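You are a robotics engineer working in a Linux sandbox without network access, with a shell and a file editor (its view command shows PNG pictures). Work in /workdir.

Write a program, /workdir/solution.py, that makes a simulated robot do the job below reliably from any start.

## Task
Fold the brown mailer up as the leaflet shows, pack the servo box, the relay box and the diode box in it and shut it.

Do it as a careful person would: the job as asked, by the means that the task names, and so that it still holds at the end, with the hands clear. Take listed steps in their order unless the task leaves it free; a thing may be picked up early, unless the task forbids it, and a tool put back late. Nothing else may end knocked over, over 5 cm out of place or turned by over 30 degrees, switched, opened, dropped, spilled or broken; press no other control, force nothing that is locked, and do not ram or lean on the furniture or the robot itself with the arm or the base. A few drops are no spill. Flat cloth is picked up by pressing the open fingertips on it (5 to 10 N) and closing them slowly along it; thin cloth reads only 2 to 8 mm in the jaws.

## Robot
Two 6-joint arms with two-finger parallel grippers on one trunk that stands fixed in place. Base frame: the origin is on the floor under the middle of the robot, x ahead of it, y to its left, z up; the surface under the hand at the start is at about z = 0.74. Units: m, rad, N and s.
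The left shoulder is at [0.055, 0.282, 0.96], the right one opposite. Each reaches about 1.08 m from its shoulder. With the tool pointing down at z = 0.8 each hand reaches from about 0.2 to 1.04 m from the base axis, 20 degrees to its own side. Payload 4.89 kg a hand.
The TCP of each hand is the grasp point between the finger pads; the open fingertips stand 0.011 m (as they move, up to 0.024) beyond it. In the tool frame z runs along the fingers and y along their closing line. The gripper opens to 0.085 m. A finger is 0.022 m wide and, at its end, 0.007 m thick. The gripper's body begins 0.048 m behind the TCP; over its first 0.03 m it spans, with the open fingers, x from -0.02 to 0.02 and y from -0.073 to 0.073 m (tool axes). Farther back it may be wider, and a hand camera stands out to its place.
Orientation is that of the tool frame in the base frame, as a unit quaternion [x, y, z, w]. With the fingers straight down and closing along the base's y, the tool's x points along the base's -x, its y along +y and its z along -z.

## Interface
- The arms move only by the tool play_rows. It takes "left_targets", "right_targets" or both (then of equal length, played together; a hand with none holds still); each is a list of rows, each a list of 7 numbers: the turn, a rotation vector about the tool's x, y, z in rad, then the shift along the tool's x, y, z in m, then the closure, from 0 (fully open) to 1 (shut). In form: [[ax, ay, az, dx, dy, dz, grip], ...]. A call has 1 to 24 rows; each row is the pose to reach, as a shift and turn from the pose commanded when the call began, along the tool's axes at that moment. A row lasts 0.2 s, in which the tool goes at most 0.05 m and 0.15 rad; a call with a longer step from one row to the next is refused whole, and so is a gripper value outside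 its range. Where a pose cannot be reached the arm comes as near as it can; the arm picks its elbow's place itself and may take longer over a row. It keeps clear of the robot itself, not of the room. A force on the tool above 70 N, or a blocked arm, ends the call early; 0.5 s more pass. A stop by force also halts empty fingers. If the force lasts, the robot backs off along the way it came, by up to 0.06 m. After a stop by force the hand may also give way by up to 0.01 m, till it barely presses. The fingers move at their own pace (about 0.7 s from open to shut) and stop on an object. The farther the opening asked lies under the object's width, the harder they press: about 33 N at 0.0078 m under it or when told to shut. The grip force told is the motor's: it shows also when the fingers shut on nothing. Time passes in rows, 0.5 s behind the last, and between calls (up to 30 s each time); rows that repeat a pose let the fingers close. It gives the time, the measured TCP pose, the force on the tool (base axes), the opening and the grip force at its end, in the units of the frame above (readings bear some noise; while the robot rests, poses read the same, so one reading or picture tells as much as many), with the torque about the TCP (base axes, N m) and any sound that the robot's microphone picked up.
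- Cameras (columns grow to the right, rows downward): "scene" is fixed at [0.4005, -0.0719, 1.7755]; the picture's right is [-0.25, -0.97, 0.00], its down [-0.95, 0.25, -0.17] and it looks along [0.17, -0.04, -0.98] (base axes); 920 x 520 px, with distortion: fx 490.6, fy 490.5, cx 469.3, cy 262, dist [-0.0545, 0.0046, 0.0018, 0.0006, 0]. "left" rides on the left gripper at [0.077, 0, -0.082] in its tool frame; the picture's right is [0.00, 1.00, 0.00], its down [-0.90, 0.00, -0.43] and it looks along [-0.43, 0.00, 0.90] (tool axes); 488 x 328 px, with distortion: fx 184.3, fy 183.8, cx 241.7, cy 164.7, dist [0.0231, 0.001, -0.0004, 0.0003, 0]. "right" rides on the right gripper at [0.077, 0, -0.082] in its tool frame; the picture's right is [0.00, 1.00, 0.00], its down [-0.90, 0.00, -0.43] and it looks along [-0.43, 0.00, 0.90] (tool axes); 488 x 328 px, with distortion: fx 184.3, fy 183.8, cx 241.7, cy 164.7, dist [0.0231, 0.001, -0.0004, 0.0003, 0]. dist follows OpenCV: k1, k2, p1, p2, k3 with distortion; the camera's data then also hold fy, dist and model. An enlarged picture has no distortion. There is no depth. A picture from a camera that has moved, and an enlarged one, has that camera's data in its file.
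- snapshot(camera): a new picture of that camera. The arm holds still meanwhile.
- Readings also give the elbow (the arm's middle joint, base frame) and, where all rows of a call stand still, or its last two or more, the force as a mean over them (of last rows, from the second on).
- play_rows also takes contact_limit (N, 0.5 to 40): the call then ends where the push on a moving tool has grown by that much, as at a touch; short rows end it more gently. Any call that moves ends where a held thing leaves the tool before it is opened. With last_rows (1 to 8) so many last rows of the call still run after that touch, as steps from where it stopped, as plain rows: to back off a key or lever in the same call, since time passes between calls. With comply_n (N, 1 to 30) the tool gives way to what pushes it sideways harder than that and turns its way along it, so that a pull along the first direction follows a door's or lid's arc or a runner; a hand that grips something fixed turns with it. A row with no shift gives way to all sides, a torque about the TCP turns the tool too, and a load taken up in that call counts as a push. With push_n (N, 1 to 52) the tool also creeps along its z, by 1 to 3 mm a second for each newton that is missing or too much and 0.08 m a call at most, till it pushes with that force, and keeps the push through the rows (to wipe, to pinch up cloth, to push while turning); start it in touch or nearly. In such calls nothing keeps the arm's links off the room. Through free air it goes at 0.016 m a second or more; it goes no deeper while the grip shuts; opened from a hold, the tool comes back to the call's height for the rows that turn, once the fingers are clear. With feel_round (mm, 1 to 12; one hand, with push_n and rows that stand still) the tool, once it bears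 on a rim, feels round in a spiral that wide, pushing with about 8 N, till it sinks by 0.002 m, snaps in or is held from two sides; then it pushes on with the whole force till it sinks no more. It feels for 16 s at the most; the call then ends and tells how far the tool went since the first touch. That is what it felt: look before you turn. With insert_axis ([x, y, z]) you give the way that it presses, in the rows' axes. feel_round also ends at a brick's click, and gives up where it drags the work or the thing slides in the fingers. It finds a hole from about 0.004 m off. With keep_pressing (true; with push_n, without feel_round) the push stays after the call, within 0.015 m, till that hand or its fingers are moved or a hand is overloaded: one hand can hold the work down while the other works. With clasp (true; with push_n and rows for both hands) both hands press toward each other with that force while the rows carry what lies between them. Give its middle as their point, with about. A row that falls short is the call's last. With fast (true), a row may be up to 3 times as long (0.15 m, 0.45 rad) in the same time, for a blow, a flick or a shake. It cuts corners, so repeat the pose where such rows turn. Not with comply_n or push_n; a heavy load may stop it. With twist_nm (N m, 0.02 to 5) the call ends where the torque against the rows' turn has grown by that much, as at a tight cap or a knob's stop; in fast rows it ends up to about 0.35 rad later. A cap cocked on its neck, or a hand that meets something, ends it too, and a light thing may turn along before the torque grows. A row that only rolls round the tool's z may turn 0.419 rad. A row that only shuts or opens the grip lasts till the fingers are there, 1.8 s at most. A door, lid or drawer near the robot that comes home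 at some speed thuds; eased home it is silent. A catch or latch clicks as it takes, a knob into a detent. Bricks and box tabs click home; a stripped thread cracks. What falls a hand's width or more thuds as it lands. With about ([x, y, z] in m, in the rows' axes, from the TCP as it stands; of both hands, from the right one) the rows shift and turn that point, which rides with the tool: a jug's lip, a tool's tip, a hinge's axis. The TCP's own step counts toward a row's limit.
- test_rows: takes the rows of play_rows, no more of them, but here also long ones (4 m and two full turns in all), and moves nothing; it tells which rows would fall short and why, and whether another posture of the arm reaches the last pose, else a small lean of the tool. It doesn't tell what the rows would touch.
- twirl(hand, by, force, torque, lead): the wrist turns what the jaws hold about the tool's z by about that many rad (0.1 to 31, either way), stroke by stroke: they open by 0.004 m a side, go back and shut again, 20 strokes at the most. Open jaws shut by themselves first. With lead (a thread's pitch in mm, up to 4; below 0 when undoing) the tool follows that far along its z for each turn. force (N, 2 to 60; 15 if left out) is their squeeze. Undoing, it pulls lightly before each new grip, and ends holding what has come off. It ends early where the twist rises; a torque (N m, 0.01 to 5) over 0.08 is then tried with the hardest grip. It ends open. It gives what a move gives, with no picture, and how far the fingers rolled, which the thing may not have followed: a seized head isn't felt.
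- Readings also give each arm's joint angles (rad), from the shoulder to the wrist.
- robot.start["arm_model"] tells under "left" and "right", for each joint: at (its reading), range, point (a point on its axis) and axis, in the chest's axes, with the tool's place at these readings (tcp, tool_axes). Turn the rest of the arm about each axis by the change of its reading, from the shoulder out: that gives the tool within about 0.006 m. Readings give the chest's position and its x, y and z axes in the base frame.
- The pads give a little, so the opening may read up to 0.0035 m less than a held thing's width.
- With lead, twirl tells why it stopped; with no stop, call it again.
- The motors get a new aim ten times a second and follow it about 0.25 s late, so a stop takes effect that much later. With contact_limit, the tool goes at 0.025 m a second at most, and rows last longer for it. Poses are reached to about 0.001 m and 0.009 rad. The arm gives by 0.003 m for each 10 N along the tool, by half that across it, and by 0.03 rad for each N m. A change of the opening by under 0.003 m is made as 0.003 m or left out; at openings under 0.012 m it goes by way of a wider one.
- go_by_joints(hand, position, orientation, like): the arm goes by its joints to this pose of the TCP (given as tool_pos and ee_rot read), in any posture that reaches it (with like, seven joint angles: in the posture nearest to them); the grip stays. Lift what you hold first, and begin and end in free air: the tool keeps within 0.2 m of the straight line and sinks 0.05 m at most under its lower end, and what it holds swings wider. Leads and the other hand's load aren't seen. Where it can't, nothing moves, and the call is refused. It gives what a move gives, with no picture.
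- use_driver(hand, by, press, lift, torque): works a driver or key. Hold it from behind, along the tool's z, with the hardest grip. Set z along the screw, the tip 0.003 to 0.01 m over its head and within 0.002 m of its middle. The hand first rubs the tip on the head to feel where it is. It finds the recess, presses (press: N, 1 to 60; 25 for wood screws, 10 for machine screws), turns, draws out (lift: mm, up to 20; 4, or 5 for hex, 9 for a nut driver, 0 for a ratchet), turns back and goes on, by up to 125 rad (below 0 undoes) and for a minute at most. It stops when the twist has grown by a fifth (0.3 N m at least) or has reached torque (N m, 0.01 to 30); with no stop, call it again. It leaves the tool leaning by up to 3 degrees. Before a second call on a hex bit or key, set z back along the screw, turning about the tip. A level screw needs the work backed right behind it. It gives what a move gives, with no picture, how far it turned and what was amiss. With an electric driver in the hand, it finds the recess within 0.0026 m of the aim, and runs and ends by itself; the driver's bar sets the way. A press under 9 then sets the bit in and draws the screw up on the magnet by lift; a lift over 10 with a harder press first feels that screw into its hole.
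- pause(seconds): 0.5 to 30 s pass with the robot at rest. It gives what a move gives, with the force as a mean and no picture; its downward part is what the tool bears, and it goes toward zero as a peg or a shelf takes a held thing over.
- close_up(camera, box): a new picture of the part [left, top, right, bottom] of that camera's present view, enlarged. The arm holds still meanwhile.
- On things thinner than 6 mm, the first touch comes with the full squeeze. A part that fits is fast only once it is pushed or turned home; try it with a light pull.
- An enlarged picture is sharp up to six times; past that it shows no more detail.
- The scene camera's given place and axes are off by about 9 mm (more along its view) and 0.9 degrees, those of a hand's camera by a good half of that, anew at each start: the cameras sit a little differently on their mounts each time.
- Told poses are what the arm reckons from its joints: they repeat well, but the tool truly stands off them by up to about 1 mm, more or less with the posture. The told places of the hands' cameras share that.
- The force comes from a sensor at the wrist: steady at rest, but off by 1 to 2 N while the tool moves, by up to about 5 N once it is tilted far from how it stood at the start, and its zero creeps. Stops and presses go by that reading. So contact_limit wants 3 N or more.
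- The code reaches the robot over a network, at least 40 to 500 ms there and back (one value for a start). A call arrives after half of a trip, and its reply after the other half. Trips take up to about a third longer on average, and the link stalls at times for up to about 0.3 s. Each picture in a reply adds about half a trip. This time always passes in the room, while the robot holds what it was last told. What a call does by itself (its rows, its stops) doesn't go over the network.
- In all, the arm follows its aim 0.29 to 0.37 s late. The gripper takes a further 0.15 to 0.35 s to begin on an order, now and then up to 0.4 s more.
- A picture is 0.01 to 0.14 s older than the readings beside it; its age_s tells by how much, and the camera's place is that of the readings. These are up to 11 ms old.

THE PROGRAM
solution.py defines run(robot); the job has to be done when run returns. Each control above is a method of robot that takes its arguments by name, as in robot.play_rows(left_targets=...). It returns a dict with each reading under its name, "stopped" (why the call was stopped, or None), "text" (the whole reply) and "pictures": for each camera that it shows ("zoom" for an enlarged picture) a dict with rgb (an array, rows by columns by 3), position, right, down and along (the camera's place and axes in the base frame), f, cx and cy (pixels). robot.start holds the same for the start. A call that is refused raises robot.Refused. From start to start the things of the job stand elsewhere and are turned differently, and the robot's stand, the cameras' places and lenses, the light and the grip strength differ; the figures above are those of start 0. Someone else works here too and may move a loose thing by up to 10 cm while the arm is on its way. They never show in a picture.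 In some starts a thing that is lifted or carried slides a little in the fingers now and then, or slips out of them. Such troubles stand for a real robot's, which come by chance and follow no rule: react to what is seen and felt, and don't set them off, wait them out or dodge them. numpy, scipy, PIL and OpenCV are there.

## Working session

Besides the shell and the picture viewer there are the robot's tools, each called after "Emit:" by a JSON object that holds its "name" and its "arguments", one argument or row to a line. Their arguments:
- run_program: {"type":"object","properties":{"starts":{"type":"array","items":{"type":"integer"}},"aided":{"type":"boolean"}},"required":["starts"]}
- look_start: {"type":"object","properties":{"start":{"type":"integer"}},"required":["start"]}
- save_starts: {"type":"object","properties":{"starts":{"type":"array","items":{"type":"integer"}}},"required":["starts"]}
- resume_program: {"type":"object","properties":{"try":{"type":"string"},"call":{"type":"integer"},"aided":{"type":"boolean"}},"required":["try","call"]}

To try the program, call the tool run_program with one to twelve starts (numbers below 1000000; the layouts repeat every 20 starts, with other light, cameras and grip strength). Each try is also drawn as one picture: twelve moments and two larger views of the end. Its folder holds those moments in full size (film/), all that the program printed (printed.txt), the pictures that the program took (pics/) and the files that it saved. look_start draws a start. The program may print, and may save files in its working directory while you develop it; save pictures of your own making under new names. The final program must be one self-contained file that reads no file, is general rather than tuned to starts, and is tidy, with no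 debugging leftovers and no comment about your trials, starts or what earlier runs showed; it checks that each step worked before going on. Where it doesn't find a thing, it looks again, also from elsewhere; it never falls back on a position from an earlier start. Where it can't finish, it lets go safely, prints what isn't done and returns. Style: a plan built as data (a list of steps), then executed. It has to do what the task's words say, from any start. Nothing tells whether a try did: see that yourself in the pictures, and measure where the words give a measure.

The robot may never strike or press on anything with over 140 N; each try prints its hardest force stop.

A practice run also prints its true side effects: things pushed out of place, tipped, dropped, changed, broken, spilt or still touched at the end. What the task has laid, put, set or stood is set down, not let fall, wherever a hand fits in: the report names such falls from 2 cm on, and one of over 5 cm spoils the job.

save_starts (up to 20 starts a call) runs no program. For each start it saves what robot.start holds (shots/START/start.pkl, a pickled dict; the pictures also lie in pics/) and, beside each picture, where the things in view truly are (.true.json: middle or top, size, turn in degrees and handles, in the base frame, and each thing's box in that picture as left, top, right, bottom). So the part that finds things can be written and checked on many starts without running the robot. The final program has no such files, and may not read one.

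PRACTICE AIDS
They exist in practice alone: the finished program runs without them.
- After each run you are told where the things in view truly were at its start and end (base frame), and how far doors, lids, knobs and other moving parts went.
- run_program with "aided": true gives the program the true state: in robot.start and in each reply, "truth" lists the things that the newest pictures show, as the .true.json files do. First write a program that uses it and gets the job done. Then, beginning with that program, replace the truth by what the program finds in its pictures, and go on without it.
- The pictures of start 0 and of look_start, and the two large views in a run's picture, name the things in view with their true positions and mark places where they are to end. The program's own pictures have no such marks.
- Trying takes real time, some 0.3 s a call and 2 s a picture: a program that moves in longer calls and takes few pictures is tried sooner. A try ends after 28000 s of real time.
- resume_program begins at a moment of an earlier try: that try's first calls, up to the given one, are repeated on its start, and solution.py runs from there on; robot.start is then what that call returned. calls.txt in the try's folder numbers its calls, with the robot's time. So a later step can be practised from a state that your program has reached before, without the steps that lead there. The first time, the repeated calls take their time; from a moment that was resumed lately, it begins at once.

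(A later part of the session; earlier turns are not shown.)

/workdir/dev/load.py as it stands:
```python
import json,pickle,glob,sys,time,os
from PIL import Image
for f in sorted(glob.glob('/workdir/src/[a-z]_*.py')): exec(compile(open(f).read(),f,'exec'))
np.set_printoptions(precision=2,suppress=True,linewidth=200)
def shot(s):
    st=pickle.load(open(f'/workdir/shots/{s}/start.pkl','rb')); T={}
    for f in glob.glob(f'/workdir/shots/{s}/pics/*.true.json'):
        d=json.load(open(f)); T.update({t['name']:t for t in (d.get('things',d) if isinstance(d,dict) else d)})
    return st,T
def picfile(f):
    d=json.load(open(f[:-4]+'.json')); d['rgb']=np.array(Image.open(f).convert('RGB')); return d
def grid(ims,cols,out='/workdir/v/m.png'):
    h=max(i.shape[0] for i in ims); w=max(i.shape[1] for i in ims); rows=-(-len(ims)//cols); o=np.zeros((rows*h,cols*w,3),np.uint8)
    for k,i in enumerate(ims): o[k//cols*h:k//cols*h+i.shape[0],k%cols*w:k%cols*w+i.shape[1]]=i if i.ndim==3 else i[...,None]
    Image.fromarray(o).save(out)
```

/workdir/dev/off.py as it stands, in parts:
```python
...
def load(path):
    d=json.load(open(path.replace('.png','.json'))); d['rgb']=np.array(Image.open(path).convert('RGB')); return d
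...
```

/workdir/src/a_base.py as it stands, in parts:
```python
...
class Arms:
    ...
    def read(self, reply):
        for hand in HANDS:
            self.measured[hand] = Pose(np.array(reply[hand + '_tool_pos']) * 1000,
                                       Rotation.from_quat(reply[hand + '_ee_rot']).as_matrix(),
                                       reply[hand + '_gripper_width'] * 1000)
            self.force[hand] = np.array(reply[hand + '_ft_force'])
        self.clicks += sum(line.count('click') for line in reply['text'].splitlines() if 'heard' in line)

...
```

```bash
cd /workdir; cat > /tmp/q.py <<'E'
exec(open('/workdir/dev/load.py').read())
for s in range(20):
    st,T=shot(s); m=T['brown mailer']
    print(s,np.round(np.array(m['centre'][:2])*1000),m['yaw'],[np.round(np.array(T[n]['centre'][:2])*1000).astype(int).tolist() for n in BOX_COLOURS],[ (np.round(np.array(t['centre'][:2])*1000).astype(int).tolist(),t['yaw']) for n,t in T.items() if 'leaf' in n])
print(json.dumps(T['brown mailer'])); print(json.dumps(T['brown mailer lid'])); print(json.dumps(T['servo box'])); print(list(T))
E
python3 /tmp/q.py
```

```text
0 [500.   3.] 60.0 [[686, 195], [629, -172], [833, -203]] [([902, 82], -80.0)]
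1 [609. -21.] -17.0 [[488, 227], [565, -199], [770, -225]] []
2 [519. -56.] -68.0 [[644, 207], [381, -240], [720, -198]] []
3 [519. -23.] -105.0 [[540, 261], [566, -235], [762, -288]] []
4 [562. -49.] 23.0 [[677, 185], [778, -175], [825, -1]] []
5 [454. -36.] -72.0 [[531, 243], [560, -257], [744, -198]] [([895, 71], -94.0)]
6 [598. 170.] -141.0 [[465, 380], [440, -116], [558, -82]] []
7 [487.  14.] -74.0 [[512, 260], [389, -207], [574, -245]] []
8 [562.  87.] -88.0 [[386, 163], [753, -94], [476, -172]] []
9 [611.  83.] 158.0 [[578, 288], [796, -201], [353, -112]] []
10 [644.  45.] -81.0 [[437, 158], [591, -189], [858, -139]] []
11 [632.  24.] -101.0 [[496, 204], [520, -228], [819, -196]] []
12 [661. -79.] 45.0 [[858, 205], [579, -308], [870, -124]] []
13 [629. -19.] 64.0 [[608, 172], [642, -252], [747, -285]] []
14 [ 578. -123.] 17.0 [[767, 105], [530, -310], [785, -280]] []
15 [525. 100.] -150.0 [[587, 298], [511, -240], [711, -204]] [([885, 88], -79.0)]
16 [403. -27.] -130.0 [[584, 199], [402, -273], [574, -308]] [([839, -36], -69.0)]
17 [791.  49.] 115.0 [[564, 207], [651, -286], [750, -349]] []
18 [464. -25.] 48.0 [[501, 220], [645, -159], [646, -267]] [([849, -37], -93.0)]
19 [603.  -8.] -56.0 [[465, 240], [533, -202], [838, -121]] []
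{"name": "brown mailer", "centre": [0.603, -0.008, 0.741], "size": [0.176, 0.108, 0.003], "yaw": -56.0, "tilt": 0, "foot_top_z": [0.74, 0.743], "box": [-6, 59, 124, 176]}
{"name": "brown mailer lid", "centre": [0.738, 0.086, 0.741], "moves": "turns", "axis": [0.57, -0.82, 0.0], "pivot": [0.695, 0.056, 0.741], "now": -0.0, "shut_open": [90.0, 0.0], "box": [90, 154, 184, 224]}
{"name": "servo box", "centre": [0.465, 0.24, 0.75], "size": [0.036, 0.062, 0.021], "yaw": -37.0, "tilt": 0, "foot_top_z": [0.74, 0.761], "box": [172, -1, 229, 57]}
['brown mailer', 'servo box', 'brown mailer inside', 'relay box', 'diode box', 'brown mailer left lid wing', 'brown mailer left back ear', 'brown mailer left inner wall', 'brown mailer left wall top', 'brown mailer right front ear', 'brown mailer left outer wall', 'brown mailer front wall', 'brown mailer lid', 'brown mailer right outer wall', 'brown mailer right wall top', 'brown mailer right inner wall']
```

```bash
cd /workdir; for r in 016 017 018 019; do echo "== $r"; grep -E "^LOOK|pinch|top|down|touch|sink|hold" runs/${r}_start16/printed.txt | cut -c1-170; done; head -5 runs/033_start16/calls.txt | cut -c1-200;  grep -n -E "snapshot" runs/033_start16/calls.txt | tail -30 | head -4| cut -c1-200
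```

```text
== 016
LOOK  1 102.5 left  [419.8   1. ] -88.7 0
   hold 4 108.5 tip [29.6 25.6  5.4] F [-2.3 -6.6 25. ] oth [0.  0.5 0.2] w 0.0
   down 6 112.8 tip [  44.2 -130.1   -0.1] F [2.5 0.8 5.3] oth [-1.7 -5.8 24.9] w 0.0
LOOK lifted 11 120.0 left  [421.    0.4] -88.1 0
   touch 13 122.6 tip [  45.  -117.8    6.9] F [-0.  -0.3  0.2] oth [-0.2 -2.3 24.3] w 0.0
LOOK 60 15 125.0 left  [421.    0.4] -88.1 0
LOOK 130 17 127.8 left  [421.    0.4] -88.1 0
LOOK 150 19 129.5 left  [421.    0.4] -88.1 0
LOOK 160 21 130.9 left  [421.    0.4] -88.1 0
LOOK 168 23 132.1 left  [421.    0.4] -88.1 0
LOOK FW 25 135.2 left  [421.    0.4] -88.1 0
   hold 28 141.7 tip [-140.4    0.6    7.6] F [ 2.5 -0.6 24.5] oth [0.1 0.3 0.1] w 85.6
   down 30 146.1 tip [-20.5 286.2   0.1] F [0.4 0.4 3.2] oth [ 3.1  0.1 24.7] w 0.0
LOOK held 34 152.2 left BW=11 LID=23 TF=7 [419.9   0.7] -88.5 0
LOOK lifted 36 153.2 left BW=-1 LOW=-1 LWT=1 LID=4 [420.    0.7] -88.6 0
== 017
LOOK  1 102.5 left  [419.8   1. ] -88.7 0
   hold 4 108.5 tip [14.9 26.   5.1] F [-1.6 -7.  25.5] oth [0.2 0.4 0.3] w 0.0
   down 6 112.6 tip [  25.5 -130.6   -0.1] F [ 0.3 -2.3  5.7] oth [-0.5 -6.3 24.4] w 0.0
LOOK lifted 12 120.6 left FW=14 [423.    0.5] -88.1 0
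   touch 14 123.2 tip [  52.2 -120.9    3.3] F [ 1.5 -8.6  1.9] oth [ 1.3  2.5 24.1] w 0.0
LOOK 60 16 125.8 left FW=59 [423.8   0.7] -87.8 0
LOOK 130 18 128.7 left FW=130 [423.8   0.8] -87.9 0
LOOK 150 20 130.3 left FW=145 LFE=-20 RFE=-20 [423.7   0.8] -87.9 0
LOOK 160 22 131.8 left FW=154 LFE=-53 RFE=-53 [423.7   0.8] -87.9 0
LOOK 168 24 133.0 left FW=161 LFE=-77 RFE=-77 [423.7   0.8] -87.9 0
LOOK FW 26 136.1 left FW=86 LFE=-37 RFE=-37 [423.8   0.7] -87.8 0
   hold 29 142.6 tip [-144.6    0.5    7. ] F [ 1.9 -4.2 24.8] oth [0.5 0.5 0. ] w 85.6
   down 31 146.9 tip [-20.3 286.7   0.2] F [0.1 0.5 2. ] oth [ 2.1 -3.3 24.8] w 0.0
LOOK held 35 153.0 left FW=86 LFE=-37 LIW=1 LLW=1 LOW=-1 LID=2 [422.1   1. ] -88.0 0
LOOK lifted 37 154.1 left FW=86 LFE=-37 LIW=1 LLW=1 LOW=-1 LID=2 [422.1   1. ] -88.0 0
   touch 39 156.8 tip [-19.3 278.4   2.9] F [1.9 9.8 0. ] oth [ 1.9 -3.7 24.9] w 0.0
LOOK 45 41 161.0 left BW=13 FW=86 LFE=-37 LLW=1 LID=38 TF=7 [420.    0.9] -88.9 0
LOOK 90 43 164.6 left BW=-1 FW=86 LFE=-37 LIW=1 LLW=1 LOW=-1 LID=15 [420.7   0.9] -88.6 0
LOOK 132 45 167.9 left BW=-1 FW=86 LFE=-37 LLW=1 LOW=-1 LID=15 RFE=-37 [420.9   0.9] -88.5 0
LOOK 150 47 169.5 left BW=-1 FW=86 LFE=-37 LLW=1 LOW=-1 LID=15 RFE=-37 [420.9   0.9] -88.5 0
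LOOK 160 49 171.0 left BW=-1 FW=86 LFE=-37 LLW=1 LOW=-1 LID=15 RFE=-37 [420.9   0.9] -88.5 0
LOOK 168 51 172.2 left BW=-1 FW=86 LFE=-37 LLW=1 LOW=-1 LID=15 RFE=-37 [420.9   0.9] -88.5 0
LOOK BW 53 177.1 left BW=-1 FW=86 LFE=-37 LLW=1 LOW=-1 LID=15 RFE=-37 [421.    1.1] -88.5 0
LOOK BW 54 177.1 right BW=-1 FW=86 LFE=-37 LLW=1 LOW=-1 LID=15 RFE=-37 [421.    1.1] -88.5 0
== 018
LOOK  1 136.1 left FW=86 LFE=-37 RFE=-37 [423.8   0.7] -87.8 0
   hold 4 140.5 tip [-5.3 82.5  4.7] F [-0.8 -6.  22.3] oth [ 0.8  0.2 -0.2] w 0.0
   pinch 7 146.8 tip [ 40.2 -54.7  35.2] F [ 0.9 -2.2  0.3] oth [-0.2 -4.8 20.4] w 2.8
   top 9 150.7 tip [ 42.    5.8 117.6] F [ 5.2 -9.  -3. ] oth [ 2.   6.8 21. ] w 3.2
LOOK top 10 150.7 left BW=49 FW=68 LID=2 RFE=-37 [442.2  -0.3] -86.5 51
   down 13 158.2 tip [ 39.8 -53.   37.6] F [0.4 0.1 0.4] oth [ 1.5  0.9 -0.4] w 2.8
   hold 15 161.1 tip [-145.3    0.3    7.3] F [ 1.9 -3.5 24.3] oth [-0.2  0.8 -0.7] w 85.6
LOOK broken 18 164.0 left BW=18 FW=86 LFE=-36 LIW=1 RFE=-37 [442.9   0.1] -86.3 0
   touch 20 169.2 tip [-19.4 268.5  52.3] F [1.8 7.9 2.1] oth [ 1.8 -3.1 24.3] w 0.0
LOOK 50 22 172.2 left BW=44 FW=86 LFE=-36 LIW=1 LWT=-1 LID=8 TF=2 [442.  -0.] -86.6 0
LOOK 90 24 174.6 left BW=83 FW=86 LFE=-36 LIW=1 LWT=-1 LID=10 TF=3 [442.  -0.] -86.6 0
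LOOK 132 26 177.9 left BW=63 FW=119 LFE=-36 LIW=1 LWT=-1 LID=116 [442.  -0.] -86.6 0
   note 27 ['stopped in row 4 (right hand): the force on the tool passed its limit at 76 N (the readings are from after the stop); the commanded pose is now the measured 
   STOP 27 stopped in row 4 (right hand): the force on the tool passed its limit at 76 N (the readings are from after the stop); the commanded pose is now the measured on
LOOK 150 28 179.2 left BW=62 FW=98 LFE=-36 LIW=1 LWT=-1 LID=115 [442.  -0.] -86.6 0
LOOK 160 30 182.7 left BW=21 FW=79 LFE=-34 LLW=-11 LID=142 RLW=-11 TF=-9 [392.3  15. ] -99.7 0
LOOK 168 32 186.8 left FW=79 LFE=-34 LLW=-68 LID=161 RLW=-68 TF=-9 [335.8  56. ] -122.8 0
LOOK BW 34 191.8 left BW=14 FW=79 LBE=1 LFE=-33 LLW=-36 LID=92 RLW=-36 TF=-9 [308.3  82.4] -120.8 0
LOOK BW 35 191.8 right BW=14 FW=79 LBE=1 LFE=-33 LLW=-36 LID=92 RLW=-36 TF=-9 [308.4  82.3] -120.8 0
== 019
LOOK  1 174.7 left BW=83 FW=86 LFE=-36 LIW=1 LWT=-1 LID=10 TF=3 [442.  -0.] -86.6 0
LOOK 130 3 177.2 left BW=123 FW=86 LFE=-36 LIW=1 LWT=-1 LID=9 TF=3 [442.  -0.] -86.6 0
LOOK 140 5 178.5 left BW=133 FW=86 LFE=-36 LIW=1 LWT=-1 LID=9 TF=3 [442.  -0.] -86.6 0
LOOK rest 7 181.5 left BW=64 FW=86 LFE=-36 LIW=1 LWT=-1 LID=1 TF=2 [442.1   0.2] -86.5 0
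LOOK 90 10 185.9 left BW=91 LFE=-36 LIW=1 LOW=1 LWT=-1 [442.3   0.1] -86.4 1
LOOK 135 12 188.2 left BW=134 LFE=-36 LIW=1 LWT=-1 LID=1 [442.3   0.1] -86.4 0
LOOK 150 14 189.8 left BW=141 LBE=-7 LFE=-36 LIW=1 LWT=-1 LID=1 RBE=-7 [442.2   0.1] -86.5 0
LOOK 160 16 191.3 left BW=146 LBE=-18 LFE=-36 LIW=1 RBE=-18 [440.   0.] -87.3 0
LOOK 168 18 192.9 left BW=151 LBE=-32 LFE=-36 RBE=-32 [435.9   0.2] -88.6 0
LOOK BW 20 196.6 left BW=84 FW=86 LBE=-14 LFE=-36 RBE=-14 [437.    0.9] -88.2 0
LOOK BW 21 196.6 right BW=84 FW=86 LBE=-14 LFE=-36 RBE=-14 [437.    0.9] -88.2 0
1 2.4 s play_rows
2 2.4 s snapshot
3 6.1 s play_rows
4 8.4 s play_rows
5 11.1 s play_rows
224:224 348.1 s snapshot
226:226 349.3 s snapshot
230:230 355.8 s snapshot
236:236 366.6 s snapshot
```

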